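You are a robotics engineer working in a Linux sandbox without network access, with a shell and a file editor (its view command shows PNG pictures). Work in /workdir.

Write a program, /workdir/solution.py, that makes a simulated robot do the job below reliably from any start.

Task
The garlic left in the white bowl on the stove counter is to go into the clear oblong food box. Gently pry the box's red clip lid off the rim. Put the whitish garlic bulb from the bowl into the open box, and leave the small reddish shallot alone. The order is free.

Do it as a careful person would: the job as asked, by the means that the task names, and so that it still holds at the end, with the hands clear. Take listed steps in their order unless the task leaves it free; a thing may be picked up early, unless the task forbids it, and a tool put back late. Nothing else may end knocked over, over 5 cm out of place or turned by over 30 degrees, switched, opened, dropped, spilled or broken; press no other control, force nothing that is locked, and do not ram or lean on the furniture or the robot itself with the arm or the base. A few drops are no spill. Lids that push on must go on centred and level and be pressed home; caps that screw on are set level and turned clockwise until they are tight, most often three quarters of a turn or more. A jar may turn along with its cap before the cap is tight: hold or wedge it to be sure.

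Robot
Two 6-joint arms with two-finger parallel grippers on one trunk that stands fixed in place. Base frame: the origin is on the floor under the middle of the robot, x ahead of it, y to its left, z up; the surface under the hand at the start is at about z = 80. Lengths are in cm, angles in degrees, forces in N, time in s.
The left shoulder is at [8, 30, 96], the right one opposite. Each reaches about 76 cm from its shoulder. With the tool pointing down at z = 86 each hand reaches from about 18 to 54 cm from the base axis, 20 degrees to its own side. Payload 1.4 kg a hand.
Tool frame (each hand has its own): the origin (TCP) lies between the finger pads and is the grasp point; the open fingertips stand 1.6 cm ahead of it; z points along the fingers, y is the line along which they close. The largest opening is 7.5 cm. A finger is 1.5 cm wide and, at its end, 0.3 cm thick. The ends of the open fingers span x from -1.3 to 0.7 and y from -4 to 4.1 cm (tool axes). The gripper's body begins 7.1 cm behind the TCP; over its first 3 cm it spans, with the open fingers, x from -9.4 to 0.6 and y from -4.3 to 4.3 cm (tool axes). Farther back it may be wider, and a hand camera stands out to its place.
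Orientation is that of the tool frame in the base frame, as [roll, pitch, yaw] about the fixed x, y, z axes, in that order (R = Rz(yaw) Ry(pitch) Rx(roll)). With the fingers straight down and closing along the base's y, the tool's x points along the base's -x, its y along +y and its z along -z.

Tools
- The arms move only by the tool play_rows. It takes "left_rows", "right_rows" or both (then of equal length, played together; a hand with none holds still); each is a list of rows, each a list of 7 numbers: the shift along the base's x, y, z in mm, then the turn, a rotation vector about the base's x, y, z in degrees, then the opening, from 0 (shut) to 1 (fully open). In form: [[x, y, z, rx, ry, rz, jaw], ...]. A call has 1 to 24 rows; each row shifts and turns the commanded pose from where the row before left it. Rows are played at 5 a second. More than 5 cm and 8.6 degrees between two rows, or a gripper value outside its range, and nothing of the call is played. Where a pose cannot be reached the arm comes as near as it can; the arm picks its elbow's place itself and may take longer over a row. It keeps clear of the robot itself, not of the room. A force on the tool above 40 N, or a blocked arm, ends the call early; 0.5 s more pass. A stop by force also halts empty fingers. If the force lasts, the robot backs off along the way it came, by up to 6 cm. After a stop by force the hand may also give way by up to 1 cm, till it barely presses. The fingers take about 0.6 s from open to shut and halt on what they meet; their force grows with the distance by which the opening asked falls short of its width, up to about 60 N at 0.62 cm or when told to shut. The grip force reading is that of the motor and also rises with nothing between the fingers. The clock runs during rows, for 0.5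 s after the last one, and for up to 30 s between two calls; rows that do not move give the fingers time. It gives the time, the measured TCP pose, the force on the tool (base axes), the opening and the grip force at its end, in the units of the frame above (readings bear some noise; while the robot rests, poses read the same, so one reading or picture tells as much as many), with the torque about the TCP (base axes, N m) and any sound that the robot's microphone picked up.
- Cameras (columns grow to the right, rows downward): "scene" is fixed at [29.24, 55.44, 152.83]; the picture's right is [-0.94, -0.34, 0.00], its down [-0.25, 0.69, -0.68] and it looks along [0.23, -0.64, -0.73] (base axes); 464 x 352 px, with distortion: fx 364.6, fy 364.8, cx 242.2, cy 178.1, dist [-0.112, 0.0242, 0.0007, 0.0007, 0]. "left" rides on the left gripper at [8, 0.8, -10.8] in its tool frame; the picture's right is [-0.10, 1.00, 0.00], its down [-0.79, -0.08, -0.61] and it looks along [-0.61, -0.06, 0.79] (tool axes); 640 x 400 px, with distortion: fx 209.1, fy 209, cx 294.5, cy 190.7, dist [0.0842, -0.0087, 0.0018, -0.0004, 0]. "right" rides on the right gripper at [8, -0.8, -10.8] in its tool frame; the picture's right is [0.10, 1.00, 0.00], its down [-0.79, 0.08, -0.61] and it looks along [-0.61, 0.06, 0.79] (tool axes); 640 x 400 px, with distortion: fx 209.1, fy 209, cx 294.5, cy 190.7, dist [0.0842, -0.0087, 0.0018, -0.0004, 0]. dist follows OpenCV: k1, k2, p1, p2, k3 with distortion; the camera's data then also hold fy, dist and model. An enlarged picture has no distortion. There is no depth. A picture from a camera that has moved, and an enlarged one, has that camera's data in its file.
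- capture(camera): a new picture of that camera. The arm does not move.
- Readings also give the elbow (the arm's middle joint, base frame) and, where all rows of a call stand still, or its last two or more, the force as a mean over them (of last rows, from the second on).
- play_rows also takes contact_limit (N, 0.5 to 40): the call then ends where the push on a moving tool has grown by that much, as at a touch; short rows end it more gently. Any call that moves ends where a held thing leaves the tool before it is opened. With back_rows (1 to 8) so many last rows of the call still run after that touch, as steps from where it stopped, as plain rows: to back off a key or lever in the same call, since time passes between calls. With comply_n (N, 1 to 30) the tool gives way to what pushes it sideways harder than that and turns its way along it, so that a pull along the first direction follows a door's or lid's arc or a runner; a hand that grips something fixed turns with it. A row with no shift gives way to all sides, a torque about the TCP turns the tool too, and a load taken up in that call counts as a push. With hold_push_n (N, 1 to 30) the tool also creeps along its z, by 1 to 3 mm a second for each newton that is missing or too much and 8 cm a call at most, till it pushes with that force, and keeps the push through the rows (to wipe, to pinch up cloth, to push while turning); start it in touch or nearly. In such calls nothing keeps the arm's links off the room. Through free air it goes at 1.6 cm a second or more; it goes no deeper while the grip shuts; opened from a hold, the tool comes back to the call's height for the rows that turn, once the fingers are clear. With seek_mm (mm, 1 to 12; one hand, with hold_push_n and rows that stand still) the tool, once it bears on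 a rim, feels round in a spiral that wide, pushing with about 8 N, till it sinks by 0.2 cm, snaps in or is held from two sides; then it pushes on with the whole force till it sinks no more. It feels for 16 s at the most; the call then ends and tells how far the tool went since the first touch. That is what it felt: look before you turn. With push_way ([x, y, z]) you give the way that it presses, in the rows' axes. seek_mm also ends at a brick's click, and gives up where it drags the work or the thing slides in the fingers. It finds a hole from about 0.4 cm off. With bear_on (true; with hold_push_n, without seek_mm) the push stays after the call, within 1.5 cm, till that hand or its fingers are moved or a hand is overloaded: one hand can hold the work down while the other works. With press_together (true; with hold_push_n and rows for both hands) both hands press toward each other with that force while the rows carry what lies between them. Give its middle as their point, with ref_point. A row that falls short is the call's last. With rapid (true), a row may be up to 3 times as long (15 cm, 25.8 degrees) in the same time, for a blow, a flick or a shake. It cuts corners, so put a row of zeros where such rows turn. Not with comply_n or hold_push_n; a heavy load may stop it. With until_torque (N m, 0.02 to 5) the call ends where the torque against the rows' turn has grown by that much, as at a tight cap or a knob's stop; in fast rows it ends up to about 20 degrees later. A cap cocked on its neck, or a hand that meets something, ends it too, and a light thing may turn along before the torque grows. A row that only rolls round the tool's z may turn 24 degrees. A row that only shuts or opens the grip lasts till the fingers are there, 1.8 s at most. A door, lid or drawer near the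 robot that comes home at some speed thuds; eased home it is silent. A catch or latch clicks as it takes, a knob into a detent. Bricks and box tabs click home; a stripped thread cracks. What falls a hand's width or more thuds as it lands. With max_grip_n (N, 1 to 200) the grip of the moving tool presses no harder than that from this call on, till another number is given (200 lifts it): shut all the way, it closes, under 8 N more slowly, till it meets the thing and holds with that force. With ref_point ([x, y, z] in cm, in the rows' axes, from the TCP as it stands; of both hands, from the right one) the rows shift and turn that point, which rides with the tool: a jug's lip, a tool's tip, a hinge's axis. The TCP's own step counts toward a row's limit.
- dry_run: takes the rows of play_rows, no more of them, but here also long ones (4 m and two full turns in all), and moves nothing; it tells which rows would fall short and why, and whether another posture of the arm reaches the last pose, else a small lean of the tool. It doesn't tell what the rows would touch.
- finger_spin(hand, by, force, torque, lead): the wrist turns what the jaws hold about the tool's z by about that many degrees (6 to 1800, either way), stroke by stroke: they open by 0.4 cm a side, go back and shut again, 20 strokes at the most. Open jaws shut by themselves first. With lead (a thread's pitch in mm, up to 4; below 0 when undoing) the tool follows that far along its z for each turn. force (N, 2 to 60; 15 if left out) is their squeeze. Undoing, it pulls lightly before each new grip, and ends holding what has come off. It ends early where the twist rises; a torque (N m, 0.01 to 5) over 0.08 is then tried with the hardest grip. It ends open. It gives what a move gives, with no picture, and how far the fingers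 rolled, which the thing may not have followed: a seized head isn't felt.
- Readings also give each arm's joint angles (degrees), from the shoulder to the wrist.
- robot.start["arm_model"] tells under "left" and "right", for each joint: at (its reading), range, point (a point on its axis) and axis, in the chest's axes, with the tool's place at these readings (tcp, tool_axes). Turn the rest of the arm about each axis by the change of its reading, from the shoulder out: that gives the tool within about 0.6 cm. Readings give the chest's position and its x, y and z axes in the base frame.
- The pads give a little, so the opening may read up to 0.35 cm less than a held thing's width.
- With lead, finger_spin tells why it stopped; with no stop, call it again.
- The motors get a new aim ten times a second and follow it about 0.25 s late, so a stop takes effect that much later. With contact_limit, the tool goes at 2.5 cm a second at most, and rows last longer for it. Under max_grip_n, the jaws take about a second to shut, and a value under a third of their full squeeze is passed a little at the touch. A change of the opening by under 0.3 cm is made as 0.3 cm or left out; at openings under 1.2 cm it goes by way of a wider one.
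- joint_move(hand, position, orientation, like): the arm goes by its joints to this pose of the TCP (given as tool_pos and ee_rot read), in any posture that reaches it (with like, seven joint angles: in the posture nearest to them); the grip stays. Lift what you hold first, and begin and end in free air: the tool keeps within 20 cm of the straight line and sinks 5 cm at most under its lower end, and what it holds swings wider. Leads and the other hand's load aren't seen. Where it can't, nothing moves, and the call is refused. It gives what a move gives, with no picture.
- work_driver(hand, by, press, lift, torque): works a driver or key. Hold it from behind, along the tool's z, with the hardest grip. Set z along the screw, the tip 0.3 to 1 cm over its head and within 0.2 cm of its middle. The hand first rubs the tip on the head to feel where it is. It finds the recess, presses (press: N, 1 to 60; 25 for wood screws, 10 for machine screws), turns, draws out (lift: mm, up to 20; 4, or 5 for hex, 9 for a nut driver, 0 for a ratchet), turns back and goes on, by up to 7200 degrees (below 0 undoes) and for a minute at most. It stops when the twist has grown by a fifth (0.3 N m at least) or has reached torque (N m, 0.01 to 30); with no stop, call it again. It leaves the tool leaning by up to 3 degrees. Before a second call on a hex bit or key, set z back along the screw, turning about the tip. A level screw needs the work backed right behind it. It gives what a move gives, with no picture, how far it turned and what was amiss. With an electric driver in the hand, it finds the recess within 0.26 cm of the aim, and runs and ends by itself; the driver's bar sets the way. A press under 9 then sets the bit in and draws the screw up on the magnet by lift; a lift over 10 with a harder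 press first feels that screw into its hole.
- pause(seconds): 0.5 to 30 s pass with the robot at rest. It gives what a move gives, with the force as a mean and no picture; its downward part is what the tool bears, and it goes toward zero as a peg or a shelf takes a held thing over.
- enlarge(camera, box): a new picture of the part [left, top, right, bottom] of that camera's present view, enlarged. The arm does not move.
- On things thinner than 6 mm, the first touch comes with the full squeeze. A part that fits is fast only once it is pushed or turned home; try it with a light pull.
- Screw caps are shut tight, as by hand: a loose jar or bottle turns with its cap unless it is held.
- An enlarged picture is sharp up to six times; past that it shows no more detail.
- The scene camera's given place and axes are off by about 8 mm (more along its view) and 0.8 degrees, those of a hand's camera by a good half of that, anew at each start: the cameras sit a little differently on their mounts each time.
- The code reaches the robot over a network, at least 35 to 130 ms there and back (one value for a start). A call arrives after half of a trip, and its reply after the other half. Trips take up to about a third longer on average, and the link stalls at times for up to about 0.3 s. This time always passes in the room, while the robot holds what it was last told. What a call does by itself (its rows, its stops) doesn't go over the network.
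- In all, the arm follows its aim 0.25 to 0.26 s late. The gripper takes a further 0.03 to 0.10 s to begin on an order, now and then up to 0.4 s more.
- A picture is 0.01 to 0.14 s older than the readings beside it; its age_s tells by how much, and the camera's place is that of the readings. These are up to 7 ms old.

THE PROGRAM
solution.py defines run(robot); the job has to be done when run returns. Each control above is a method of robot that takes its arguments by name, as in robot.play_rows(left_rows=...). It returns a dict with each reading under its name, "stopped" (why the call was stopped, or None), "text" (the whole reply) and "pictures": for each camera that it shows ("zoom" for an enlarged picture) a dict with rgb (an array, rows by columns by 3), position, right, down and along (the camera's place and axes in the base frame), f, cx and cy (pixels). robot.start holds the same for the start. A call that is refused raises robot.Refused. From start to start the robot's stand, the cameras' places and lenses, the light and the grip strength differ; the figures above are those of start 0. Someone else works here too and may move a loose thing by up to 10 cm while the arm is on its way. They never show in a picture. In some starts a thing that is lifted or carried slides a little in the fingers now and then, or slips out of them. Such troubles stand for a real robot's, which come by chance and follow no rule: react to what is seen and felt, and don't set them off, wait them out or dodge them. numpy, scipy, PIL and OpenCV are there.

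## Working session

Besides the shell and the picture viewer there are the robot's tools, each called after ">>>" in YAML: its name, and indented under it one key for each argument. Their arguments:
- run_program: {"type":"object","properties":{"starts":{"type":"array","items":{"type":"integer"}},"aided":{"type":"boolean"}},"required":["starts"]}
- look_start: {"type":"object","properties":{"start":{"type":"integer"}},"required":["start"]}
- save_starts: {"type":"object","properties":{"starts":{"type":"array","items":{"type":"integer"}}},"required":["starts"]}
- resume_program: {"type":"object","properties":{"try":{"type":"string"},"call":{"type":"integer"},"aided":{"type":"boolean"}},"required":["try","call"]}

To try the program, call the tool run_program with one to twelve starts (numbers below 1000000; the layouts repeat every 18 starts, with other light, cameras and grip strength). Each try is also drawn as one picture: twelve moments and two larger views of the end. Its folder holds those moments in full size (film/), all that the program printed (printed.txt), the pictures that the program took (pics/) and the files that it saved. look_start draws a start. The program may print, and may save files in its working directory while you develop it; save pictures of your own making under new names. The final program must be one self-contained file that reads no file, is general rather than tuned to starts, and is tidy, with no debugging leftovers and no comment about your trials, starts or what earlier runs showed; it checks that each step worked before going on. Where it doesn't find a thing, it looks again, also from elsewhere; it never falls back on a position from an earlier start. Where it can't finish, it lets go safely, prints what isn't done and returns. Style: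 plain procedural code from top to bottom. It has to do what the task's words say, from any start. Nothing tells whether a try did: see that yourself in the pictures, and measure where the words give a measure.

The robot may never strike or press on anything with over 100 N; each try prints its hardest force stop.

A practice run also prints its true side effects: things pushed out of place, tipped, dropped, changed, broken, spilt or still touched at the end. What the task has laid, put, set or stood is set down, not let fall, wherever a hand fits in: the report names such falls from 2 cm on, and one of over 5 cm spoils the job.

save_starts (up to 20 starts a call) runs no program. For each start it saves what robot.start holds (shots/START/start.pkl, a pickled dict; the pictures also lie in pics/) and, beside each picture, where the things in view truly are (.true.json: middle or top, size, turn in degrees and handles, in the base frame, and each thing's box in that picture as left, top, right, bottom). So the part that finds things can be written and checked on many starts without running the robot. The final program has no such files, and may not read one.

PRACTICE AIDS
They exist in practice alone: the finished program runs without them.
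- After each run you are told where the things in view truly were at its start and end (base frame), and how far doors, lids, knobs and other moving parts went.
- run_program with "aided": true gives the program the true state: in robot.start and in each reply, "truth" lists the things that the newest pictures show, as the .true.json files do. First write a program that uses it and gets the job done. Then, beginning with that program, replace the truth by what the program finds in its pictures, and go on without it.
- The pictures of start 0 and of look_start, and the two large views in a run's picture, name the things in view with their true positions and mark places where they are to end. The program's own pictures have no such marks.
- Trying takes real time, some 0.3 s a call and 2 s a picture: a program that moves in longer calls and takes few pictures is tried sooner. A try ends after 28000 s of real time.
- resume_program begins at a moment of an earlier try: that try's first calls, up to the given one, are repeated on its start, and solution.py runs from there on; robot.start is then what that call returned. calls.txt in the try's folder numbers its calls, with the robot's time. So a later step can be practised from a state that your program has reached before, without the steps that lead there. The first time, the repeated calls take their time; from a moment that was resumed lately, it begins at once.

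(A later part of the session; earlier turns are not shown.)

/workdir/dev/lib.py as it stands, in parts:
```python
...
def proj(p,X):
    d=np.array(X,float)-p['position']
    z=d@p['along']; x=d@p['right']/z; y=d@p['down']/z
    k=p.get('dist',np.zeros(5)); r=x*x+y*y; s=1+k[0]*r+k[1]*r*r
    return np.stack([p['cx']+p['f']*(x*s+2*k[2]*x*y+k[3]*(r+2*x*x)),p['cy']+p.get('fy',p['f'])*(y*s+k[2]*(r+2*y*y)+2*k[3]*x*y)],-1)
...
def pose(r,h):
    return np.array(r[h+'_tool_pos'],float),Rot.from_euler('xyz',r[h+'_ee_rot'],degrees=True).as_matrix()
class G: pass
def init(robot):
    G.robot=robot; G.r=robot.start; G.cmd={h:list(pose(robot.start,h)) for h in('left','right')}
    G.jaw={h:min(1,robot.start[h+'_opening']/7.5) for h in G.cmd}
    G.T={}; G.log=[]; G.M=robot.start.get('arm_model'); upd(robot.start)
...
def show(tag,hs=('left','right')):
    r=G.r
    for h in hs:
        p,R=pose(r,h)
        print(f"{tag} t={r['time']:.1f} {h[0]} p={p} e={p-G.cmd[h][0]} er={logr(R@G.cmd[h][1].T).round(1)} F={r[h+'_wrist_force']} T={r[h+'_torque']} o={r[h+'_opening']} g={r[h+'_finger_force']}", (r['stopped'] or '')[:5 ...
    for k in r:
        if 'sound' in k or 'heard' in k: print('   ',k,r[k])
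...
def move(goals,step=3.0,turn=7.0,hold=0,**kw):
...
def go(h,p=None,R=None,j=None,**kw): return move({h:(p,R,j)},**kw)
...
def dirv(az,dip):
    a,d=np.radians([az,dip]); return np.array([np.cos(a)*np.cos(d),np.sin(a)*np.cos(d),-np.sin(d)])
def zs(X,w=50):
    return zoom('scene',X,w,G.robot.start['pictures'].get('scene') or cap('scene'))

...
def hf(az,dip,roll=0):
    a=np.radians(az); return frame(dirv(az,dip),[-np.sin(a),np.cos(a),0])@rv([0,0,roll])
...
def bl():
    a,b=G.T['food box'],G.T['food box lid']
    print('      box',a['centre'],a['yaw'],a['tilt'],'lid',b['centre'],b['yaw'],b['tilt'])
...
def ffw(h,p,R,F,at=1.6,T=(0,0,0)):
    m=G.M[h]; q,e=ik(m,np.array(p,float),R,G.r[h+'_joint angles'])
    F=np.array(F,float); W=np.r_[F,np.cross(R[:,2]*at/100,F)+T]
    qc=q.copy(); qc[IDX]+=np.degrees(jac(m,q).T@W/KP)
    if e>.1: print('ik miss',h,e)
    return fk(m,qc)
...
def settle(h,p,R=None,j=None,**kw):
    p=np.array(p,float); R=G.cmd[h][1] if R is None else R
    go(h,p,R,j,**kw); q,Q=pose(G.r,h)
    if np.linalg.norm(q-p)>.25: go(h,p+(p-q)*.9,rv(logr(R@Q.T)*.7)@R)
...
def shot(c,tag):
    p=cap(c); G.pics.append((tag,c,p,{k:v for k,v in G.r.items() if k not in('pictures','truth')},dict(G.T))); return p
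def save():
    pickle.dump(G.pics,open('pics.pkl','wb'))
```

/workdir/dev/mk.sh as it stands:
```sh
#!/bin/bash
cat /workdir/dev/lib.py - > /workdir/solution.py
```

View /workdir/pics/a.png

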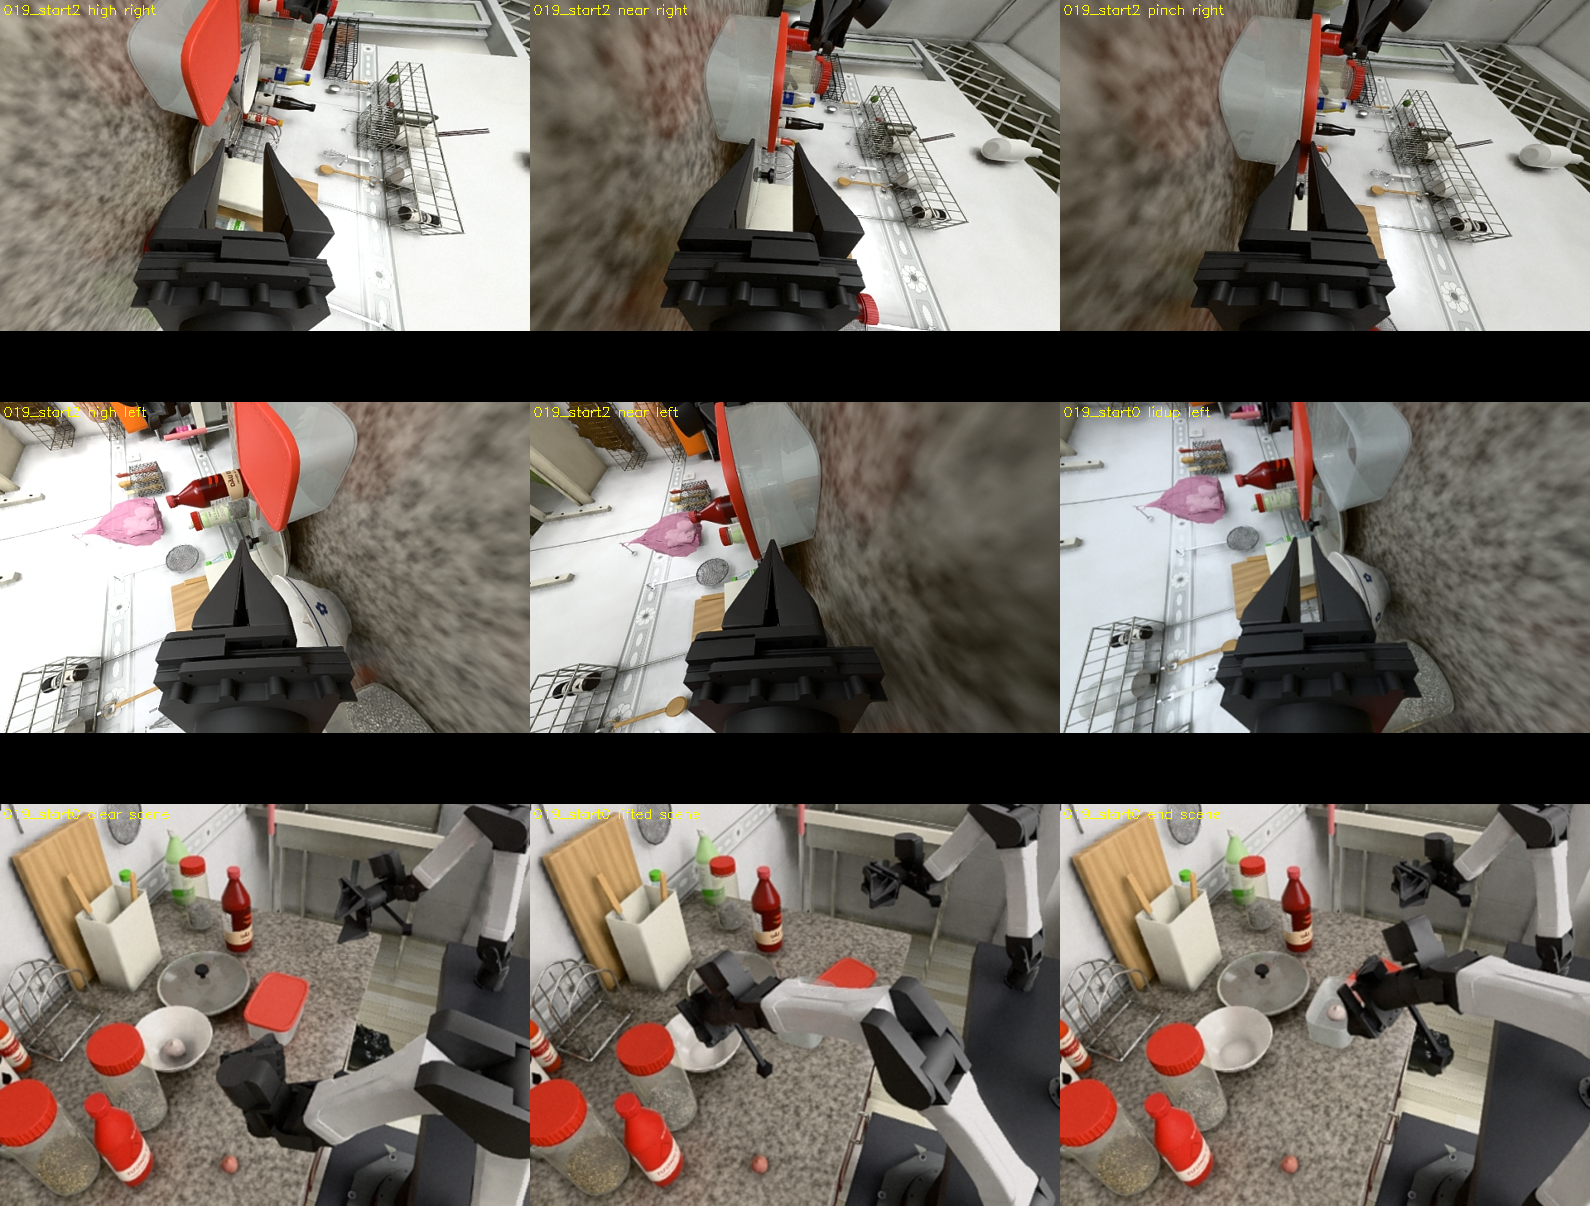

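```bash
cd /workdir; cat > dev/vis.py <<'E'
import numpy as np, cv2
from scipy.ndimage import map_coordinates
from scipy.optimize import least_squares
from scipy.spatial.transform import Rotation
def turn(v): return Rotation.from_rotvec(np.array(v,float),degrees=True).as_matrix()
def rings(*levels):
    pts=[]
    for length,width,radius,z in levels:
        for k,(sx,sy) in enumerate(((1,1),(-1,1),(-1,-1),(1,-1))):
            for a in np.radians(np.linspace(0,90,9)+90*k):
                pts.append([sx*(width/2-radius)+radius*np.cos(a),sy*(length/2-radius)+radius*np.sin(a),z])
    return np.array(pts)
def placed(shape,places):
    places=np.atleast_2d(places); a=np.radians(places[:,3:4]); c,s=np.cos(a),np.sin(a)
    x,y,z=shape.T
    return np.stack([c*x-s*y,s*x+c*y,z+0*c],-1)+places[:,None,:3]
def project(view,points,lean=(0,0,0)):
    seen=(points-view['pivot'])@turn(lean)+view['pivot']-view['position']
    seen=seen@np.array([view['right'],view['down'],view['along']]).T
    return seen[...,:2]/np.maximum(seen[...,2:],1.0)*view['f']
def pixels(view,flat):
    x,y=flat[...,0]/view['f'],flat[...,1]/view['f']; k=view.get('dist',np.zeros(5)); r=np.minimum(x*x+y*y,4); s=1+k[0]*r+k[1]*r*r
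    return view['cx']+view['f']*(x*s+2*k[2]*x*y+k[3]*(r+2*x*x)),view['cy']+view.get('fy',view['f'])*(y*s+k[2]*(r+2*y*y)+2*k[3]*x*y)
def sample(view,image,flat):
    u,v=pixels(view,flat)
    return map_coordinates(image,[v,u],order=1,cval=np.nan)
def silhouette(view,points,lean,count=120):
    flat=project(view,points,lean)
    hull=cv2.convexHull(flat.astype(np.float32),returnPoints=False)[:,0]; hull=np.r_[hull,hull[0]]
    way=np.r_[0,np.cumsum(np.linalg.norm(np.diff(flat[hull],axis=0),axis=1))]
    at=(np.arange(count)+.5)*way[-1]/count
    k=np.searchsorted(way,at)-1; t=((at-way[k])/(way[k+1]-way[k]))[:,None]
    side=flat[hull[k+1]]-flat[hull[k]]; side/=np.linalg.norm(side,axis=1,keepdims=True)
    return hull[k],hull[k+1],t,np.c_[side[:,1],-side[:,0]]
def refine(view,image,shape,guess,spread,ranges,least):
    state=np.array(guess,float); guess=state.copy(); spread=np.array(spread,float)
    for reach in ranges:
        a,b,t,out=silhouette(view,placed(shape,state[:4])[0],state[4:])
        def contour(s):
            flat=project(view,placed(shape,s[:4])[0],s[4:]); return flat[a]*(1-t)+flat[b]*t
        now=contour(state); offs=np.arange(-reach-2,reach+2.01,.5)
        prof=sample(view,image,now[:,None]+out[:,None]*offs[:,None])
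        drop=(prof[:,:-8]+prof[:,2:-6]-prof[:,6:-2]-prof[:,8:])/2+(prof[:,3:-5]-prof[:,5:-3])/4; offs=offs[4:-4]
        visible=np.isfinite(drop[:,len(offs)//2])
        drop=np.nan_to_num(drop); best=np.argmax(drop*(1-.5*(offs/reach)**2),1)
        good=drop[np.arange(len(best)),best]>least
        if good.sum()<15: return state,0,visible.mean()
        edge=now+out*offs[best,None]; scale=max(.7,reach/4)
        def residual(s):
            e=((contour(s)-edge)*out).sum(1)[good]/scale
            return np.r_[np.sign(e)*np.sqrt(np.log1p(e*e))*.7,(s-guess)/spread]
        state=least_squares(residual,state,x_scale=spread,max_nfev=15).x
    e=np.abs(((contour(state)-edge)*out).sum(1))
    view['dbg']=(edge[good],contour(state))
    return state,(good&(e<1.5)).sum()/max(visible.sum(),1),visible.mean()
def redness(view):
    r,g,b=np.moveaxis(view['rgb'].astype(float),-1,0)
    return np.clip((r-np.maximum(g,b))/(r+25)*2-.3,0,1)*np.clip(r/120,0,1)
def hide(view,image):
    if 'opening' not in view: return image
    v,u=np.indices(image.shape); y=(v-view['cy'])/view['f']+.16; x=np.abs(u-view['cx'])/view['f']
    return np.where((y>0)&(x<.06+view['opening']/26+.6*y),np.nan,image)
E
cat > dev/ld.py <<'E'
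import sys,pickle,glob; sys.path.insert(0,'dev')
import numpy as np,cv2
np.set_printoptions(precision=2,suppress=True,linewidth=170)
import vis
def load(pat,tags,cams=('left','right','scene')):
    for f in sorted(glob.glob(f'runs/{pat}/pics.pkl')):
        for t,c,p,r,T in pickle.load(open(f,'rb')):
            if t in tags and c in cams:
                v=dict(p); v['pivot']=np.array(r[c+'_tool_pos']) if c!='scene' else np.array(p['position'])
                if c!='scene': v['opening']=r[c+'_opening']
                yield f.split('/')[1],t,c,v,r,T
def draw(v,txt=''):
    im=cv2.resize(v['rgb'][...,::-1],None,fx=2,fy=2,interpolation=cv2.INTER_CUBIC)
    for P,col in zip(v.get('dbg',()),((0,255,0),(255,0,0))):
        for u,w in zip(*vis.pixels(v,P)):
            if abs(u)<2000 and abs(w)<2000: cv2.circle(im,(int(2*u+1),int(2*w+1)),1,col,-1)
    cv2.putText(im,txt,(5,20),0,.7,(0,255,255),2); return im
def mont(ims,cols,W,out='pics/a.png'):
    ims=[cv2.resize(i,(W,int(W*i.shape[0]/i.shape[1])),interpolation=cv2.INTER_AREA) for i in ims]
    H=max(i.shape[0] for i in ims); rows=-(-len(ims)//cols); o=np.zeros((rows*H,cols*W,3),np.uint8)
    for k,i in enumerate(ims): o[k//cols*H:k//cols*H+i.shape[0],k%cols*W:k%cols*W+W]=i
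    cv2.imwrite(out,o)
E
cat > /tmp/a.py <<'E'
import sys; sys.path.insert(0,'dev')
from ld import *
from vis import *
for rad in (2.2,2.6,3.0,3.4):
  LID=rings((16.9,11.6,rad,6.2),(16.9,11.6,rad,6.9),(16.6,11.3,rad-.15,7.1))
  ims=[];fs=[]
  for run,t,c,v,r,T in load('019*',('high','near'),('left','right')):
    L=T['food box lid']; g=[*L['centre'][:2],L['centre'][2]-6.6,L['yaw']+90,0,0,0]
    s,f,vi=refine(v,hide(v,redness(v)),LID,g,[3,3,1,.3,4,4,4],(30,20,12,8,5,3,3),.25)
    if rad==3.0: print(run,t,c,s-g,round(f,2),round(vi,2)); ims.append(draw(v,f'{run} {t}')[:450,200:900])
    fs.append(f)
  print(rad,np.round(fs,2))
  if ims: mont(ims,4,400)
E
python /tmp/a.py
```

```text
2.2 [0.94 0.89 1.   0.98 0.94 0.83 0.94 0.99 0.94 0.82 0.93 0.87]
2.6 [1.   0.97 1.   1.   1.   0.94 0.94 0.99 1.   0.91 0.94 0.82]
019_start0 high right [ 0.56  0.27 -0.7   0.    0.51 -1.35 -0.25] 1.0 0.82
019_start0 high left [ 0.17 -0.68 -0.57 -0.01  0.36 -0.46  1.18] 1.0 0.83
019_start0 near right [ 0.58  1.02 -0.76 -0.01  0.29 -1.53  1.28] 1.0 0.85
019_start0 near left [-0.71 -1.63 -0.56  0.01  1.42 -0.52 -1.86] 0.99 0.9
019_start1 high right [ 1.19  0.63 -0.82  0.01 -1.26 -3.27 -0.47] 1.0 0.82
019_start1 high left [ 1.6  -1.5  -0.96 -0.   -1.35 -0.21 -0.13] 0.93 1.0
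019_start1 near right [ 0.87  1.37 -0.6  -0.01 -1.05 -3.22  1.17] 0.93 0.82
019_start1 near left [ 0.48 -1.66 -0.84  0.02 -0.16  0.28 -4.34] 0.99 0.79
019_start2 high right [ 0.77  0.81 -0.38  0.01  0.78 -0.94 -0.84] 1.0 0.82
019_start2 high left [-0.01  0.35  0.5  -0.01  3.01 -2.83  2.1 ] 0.92 0.82
019_start2 near right [ 0.59  1.34 -0.2  -0.    0.69 -0.68  0.91] 0.93 0.83
019_start2 near left [ 0.17 -1.67  0.71 -0.01  3.96 -1.48  1.23] 0.83 0.96
3.0 [1.   1.   1.   0.99 1.   0.93 0.93 0.99 1.   0.92 0.93 0.83]
3.4 [1.01 1.   1.01 1.   1.01 0.94 0.93 0.98 1.01 0.91 0.93 0.78]
```

View /workdir/pics/a.png

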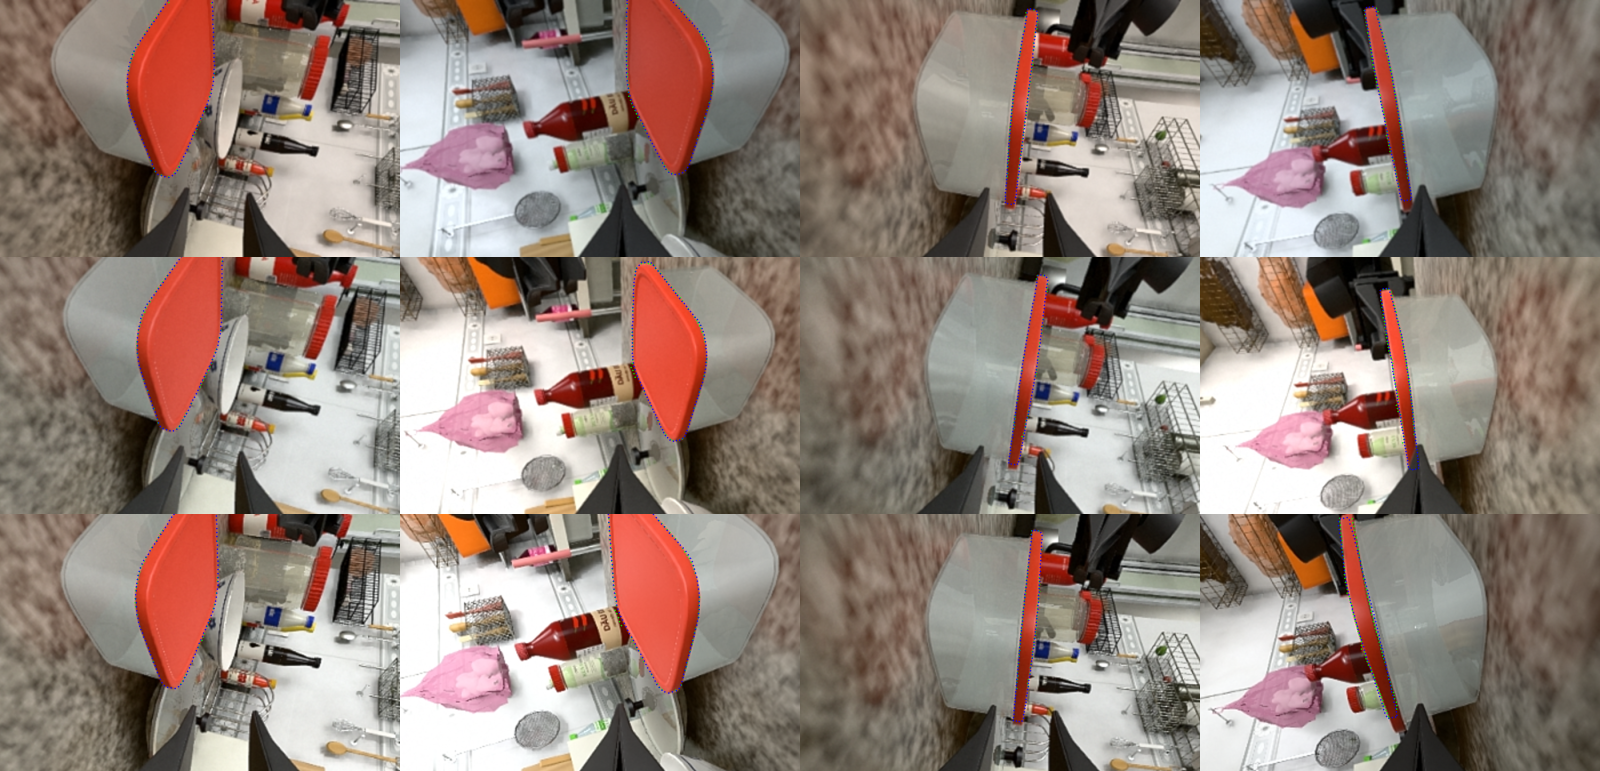

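```bash
cd /workdir; cat > /tmp/a.py <<'E'
import sys; sys.path.insert(0,'dev')
from ld import *
from vis import *
ims=[]
for run,t,c,v,r,T in load('019*',('far','above','lidup'),('left',)):
    if t=='lidup' and 'start1' in run: continue
    im=v['rgb'].astype(np.float32)
    lab=cv2.cvtColor(cv2.GaussianBlur(im,(0,0),1)/255,cv2.COLOR_RGB2Lab)
    b=cv2.GaussianBlur(im,(0,0),1); S=b.sum(2)+30
    cool=(b[...,2]*.5+b[...,1]*.5-b[...,0])/S*3
    f=np.clip(128+cool*700,0,255).astype(np.uint8)
    ims+= [v['rgb'][:200,:,::-1],cv2.cvtColor(f[:200],cv2.COLOR_GRAY2BGR)]
mont(ims,4,400)
E
python /tmp/a.py
```

```text
(no output)
```

View /workdir/pics/a.png

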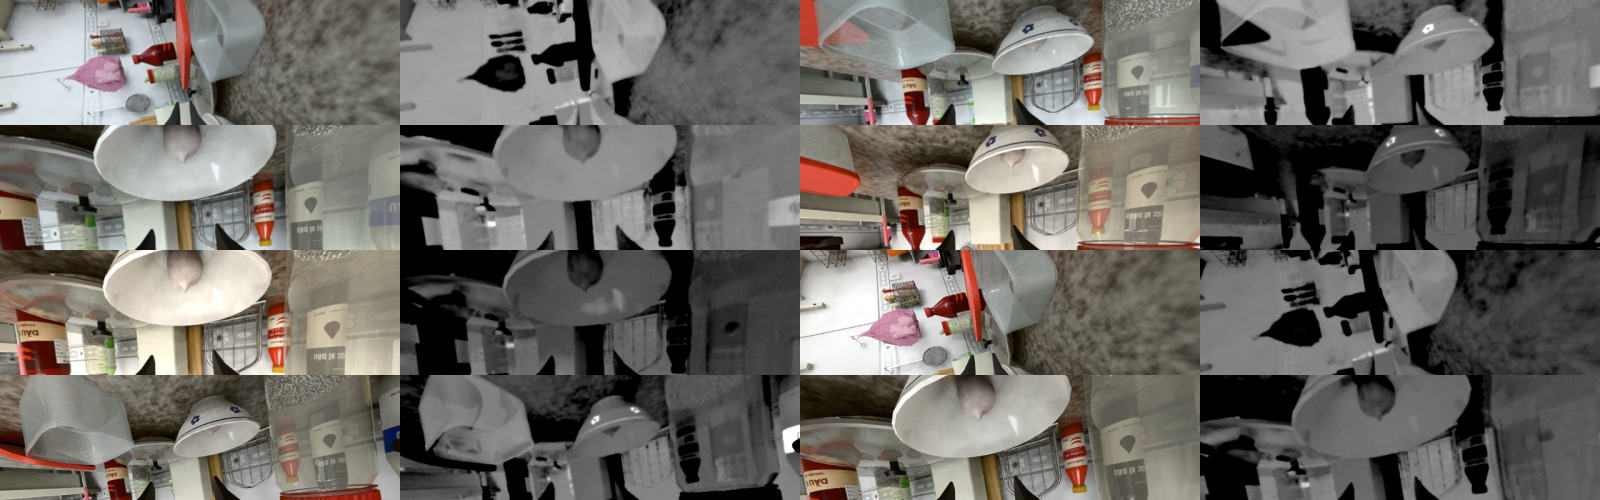

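```bash
cd /workdir; cat dev/vis.py - > /tmp/body.py <<'E'
LID=rings((16.9,11.6,2.8,6.2),(16.9,11.6,2.8,6.9),(16.6,11.3,2.65,7.1))
def C(n): return np.array(G.T[n]['centre'])
def look(h,tag,g,spread):
    v=dict(shot(h,tag)); v['pivot']=pose(G.r,h)[0]; v['opening']=G.r[h+'_opening']
    s,f,vi=refine(v,hide(v,redness(v)),LID,g,spread,(30,20,12,8,5,3,3),.25)
    print(tag,h,s-np.r_[C('food box lid')-[0,0,6.6],0,0,0,0],round(f,2)); return s
def run(robot):
    init(robot)
    try: job(robot)
    finally: save()
def job(robot):
    c=C('food box lid')
    move({'right':([40,-30,95],None,0),'left':([40,28,95],None,0)})
    move({'right':([42,-24,101],hf(20,62,0),0),'left':([42,18,101],hf(-25,62,0),0)})
    shot('scene','over'); shot('left','over'); shot('right','over')
    p=zs(c+[8,8,0],90); G.pics.append(('zoom','scene',p,{},dict(G.T)))
    move({'right':([42,-26,97],hf(45,25,80),.5),'left':([44,14,97],hf(-55,25,-80),0)})
    c=C('food box lid')
    move({'right':(c+[-5,-13,8],hf(65,15,90),.5),'left':(c+[-5,13,8],hf(-70,15,-90),0)})
    s=look('right','high',[*c[:2],80,0,0,0,0],[3,3,1,1,4,4,4])
    R=turn(s[4:]).T@hf(72,3,90); z=hf(72,3,90)[:,2]; tip=s[:3]+[-.3,-7.85,6.65]
    settle('right',tip-z*1.6-[0,3.5,0],R); look('right','near',s,[.3,.3,.5,.3,1,1,1])
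    b0=C('food box')
    go('right',G.cmd['right'][0]+(tip-z*1.6+[0,.6,0]-pose(G.r,'right')[0]),step=1); d=pose(G.r,'right')[0]-(tip-z*1.6)
    go('right',j=0,hold=3,max_grip_n=30); print('pinch',G.r['right_opening'],'past',d,'pushed',C('food box')-b0)
    c=C('food box lid')
    s=look('left','high',[*c[:2],80,0,0,0,0],[3,3,1,1,4,4,4])
    E=turn(s[4:]).T; RL=hf(-76,8,-90); tip=s[:3]+[-.3,7.8,5.1]
    settle('left',tip+[0,2.5,0]-RL[:,2]*1.6,E@RL); s2=look('left','near',s,[.3,.3,.5,.3,1,1,1]); tip[2]+=s2[2]-s[2]
    go('left',G.cmd['left'][0]+tip-RL[:,2]*1.6-pose(G.r,'left')[0],step=1); shot('left','touch')
    w={h:pose(G.r,h) for h in G.cmd}
    def sq(N,j,**kw):
        return move({'left':(*ffw('left',*w['left'],[0,-N,0]),j),'right':(*ffw('right',*w['right'],[0,N,-1]),0)},step=1,turn=2,**kw)
    sq(6,0); print('gap',pose(G.r,'left')[0]-(tip-RL[:,2]*1.6),pose(G.r,'right')[0]-w['right'][0])
    w['left']=(w['left'][0]+[0,-.5,3.7],E@hf(-76,-1,-90))
    sq(8,0); shot('left','tilt'); t=G.T['food box']['tilt']
    for i,N in enumerate((8,8,8,11,14,17,20,23)):
        j=(i+1)*.044
        r=sq(N,j,hold=1)
        if r.get('heard'): break
    print('POP',r.get('heard'),N,r['left_opening'],r['left_wrist_force'],t); shot('left','pop')
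    if not r.get('heard'): return
    sq(8,j+.1)
    w['left']=(w['left'][0]+[0,.3,-3.2],E@hf(-76,7,-90))
    sq(5,j+.1); sq(0,j+.1)
    go('left',w['left'][0]+[-.7,4,1]); go('left',c+[-5,13,8],hf(-70,15,-90))
    go('right',w['right'][0]+[0,0,3.5],hf(72,5,90),step=1); shot('left','lidup')
    P=c+[-12,-26,0]
    go('right',c+[-6,-15,4],hf(50,10,90),step=2,turn=5)
    go('right',[*P[:2],89],hf(40,20,90),step=2,turn=5); bl()
    go('right',[*P[:2],81.8],hf(40,20,90),step=1,max_grip_n=10); bl(); show('lid',['right']); shot('right','lay')
    go('right',j=.25,hold=2,max_grip_n=200); z=G.cmd['right'][1][:,2]
    go('right',G.cmd['right'][0]-z*4,step=1); go('right',G.cmd['right'][0]+[0,0,12]); shot('right','laid'); shot('scene','laid')
    g=C('garlic bulb'); az=np.degrees(np.arctan2(g[1]-30,g[0]-6)); u=dirv(az,0)
    go('left',[48,8,98],hf(az-10,50,0),.8); shot('left','far')
    go('left',g-u*8+[0,0,14],hf(az,48,0)); shot('left','above')
    g=C('garlic bulb'); R=hf(az,41,0); z=R[:,2]
    settle('left',g-u*2+[0,0,5.5],R); shot('left','close')
    go('left',G.cmd['left'][0]+u*2-[0,0,6.6],step=1); show('grasp',['left'])
    go('left',j=0,hold=5,max_grip_n=15); print(G.r['left_opening'],pose(G.r,'left')[0]-g,C('garlic bulb')-g,C('serving bowl')-g)
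    zg=pose(G.r,'left')[0][2]
    go('left',G.cmd['left'][0]-u*2+[0,0,9],hf(az,39,0),step=1.5); shot('left','lifted'); print('held',C('garlic bulb')-pose(G.r,'left')[0],G.r['left_opening'])
    b=C('food box'); R=hf(-15,47,0)
    go('left',[b[0]-3.5,b[1]+1,91],R); shot('left','prebox'); b=C('food box')
    settle('left',[b[0]+.9,b[1]-.2,90.5],R); shot('left','overbox')
    go('left',G.cmd['left'][0]+[0,0,zg-1.3-90.5],hf(-15,49,0),step=1.5); print('put',C('garlic bulb')-C('food box'),G.r['left_opening'])
    go('left',j=G.r['left_opening']/7.5+.15,hold=2,max_grip_n=200)
    go('left',G.cmd['left'][0]+[-1,0,10],hf(-15,46,0),step=1.5); go('left',b+[-8,2,16],hf(-15,58,0)); shot('left','after'); go('left',[40,22,98]); shot('scene','end')
E
dev/mk.sh < /tmp/body.py
```

```text
(no output)
```

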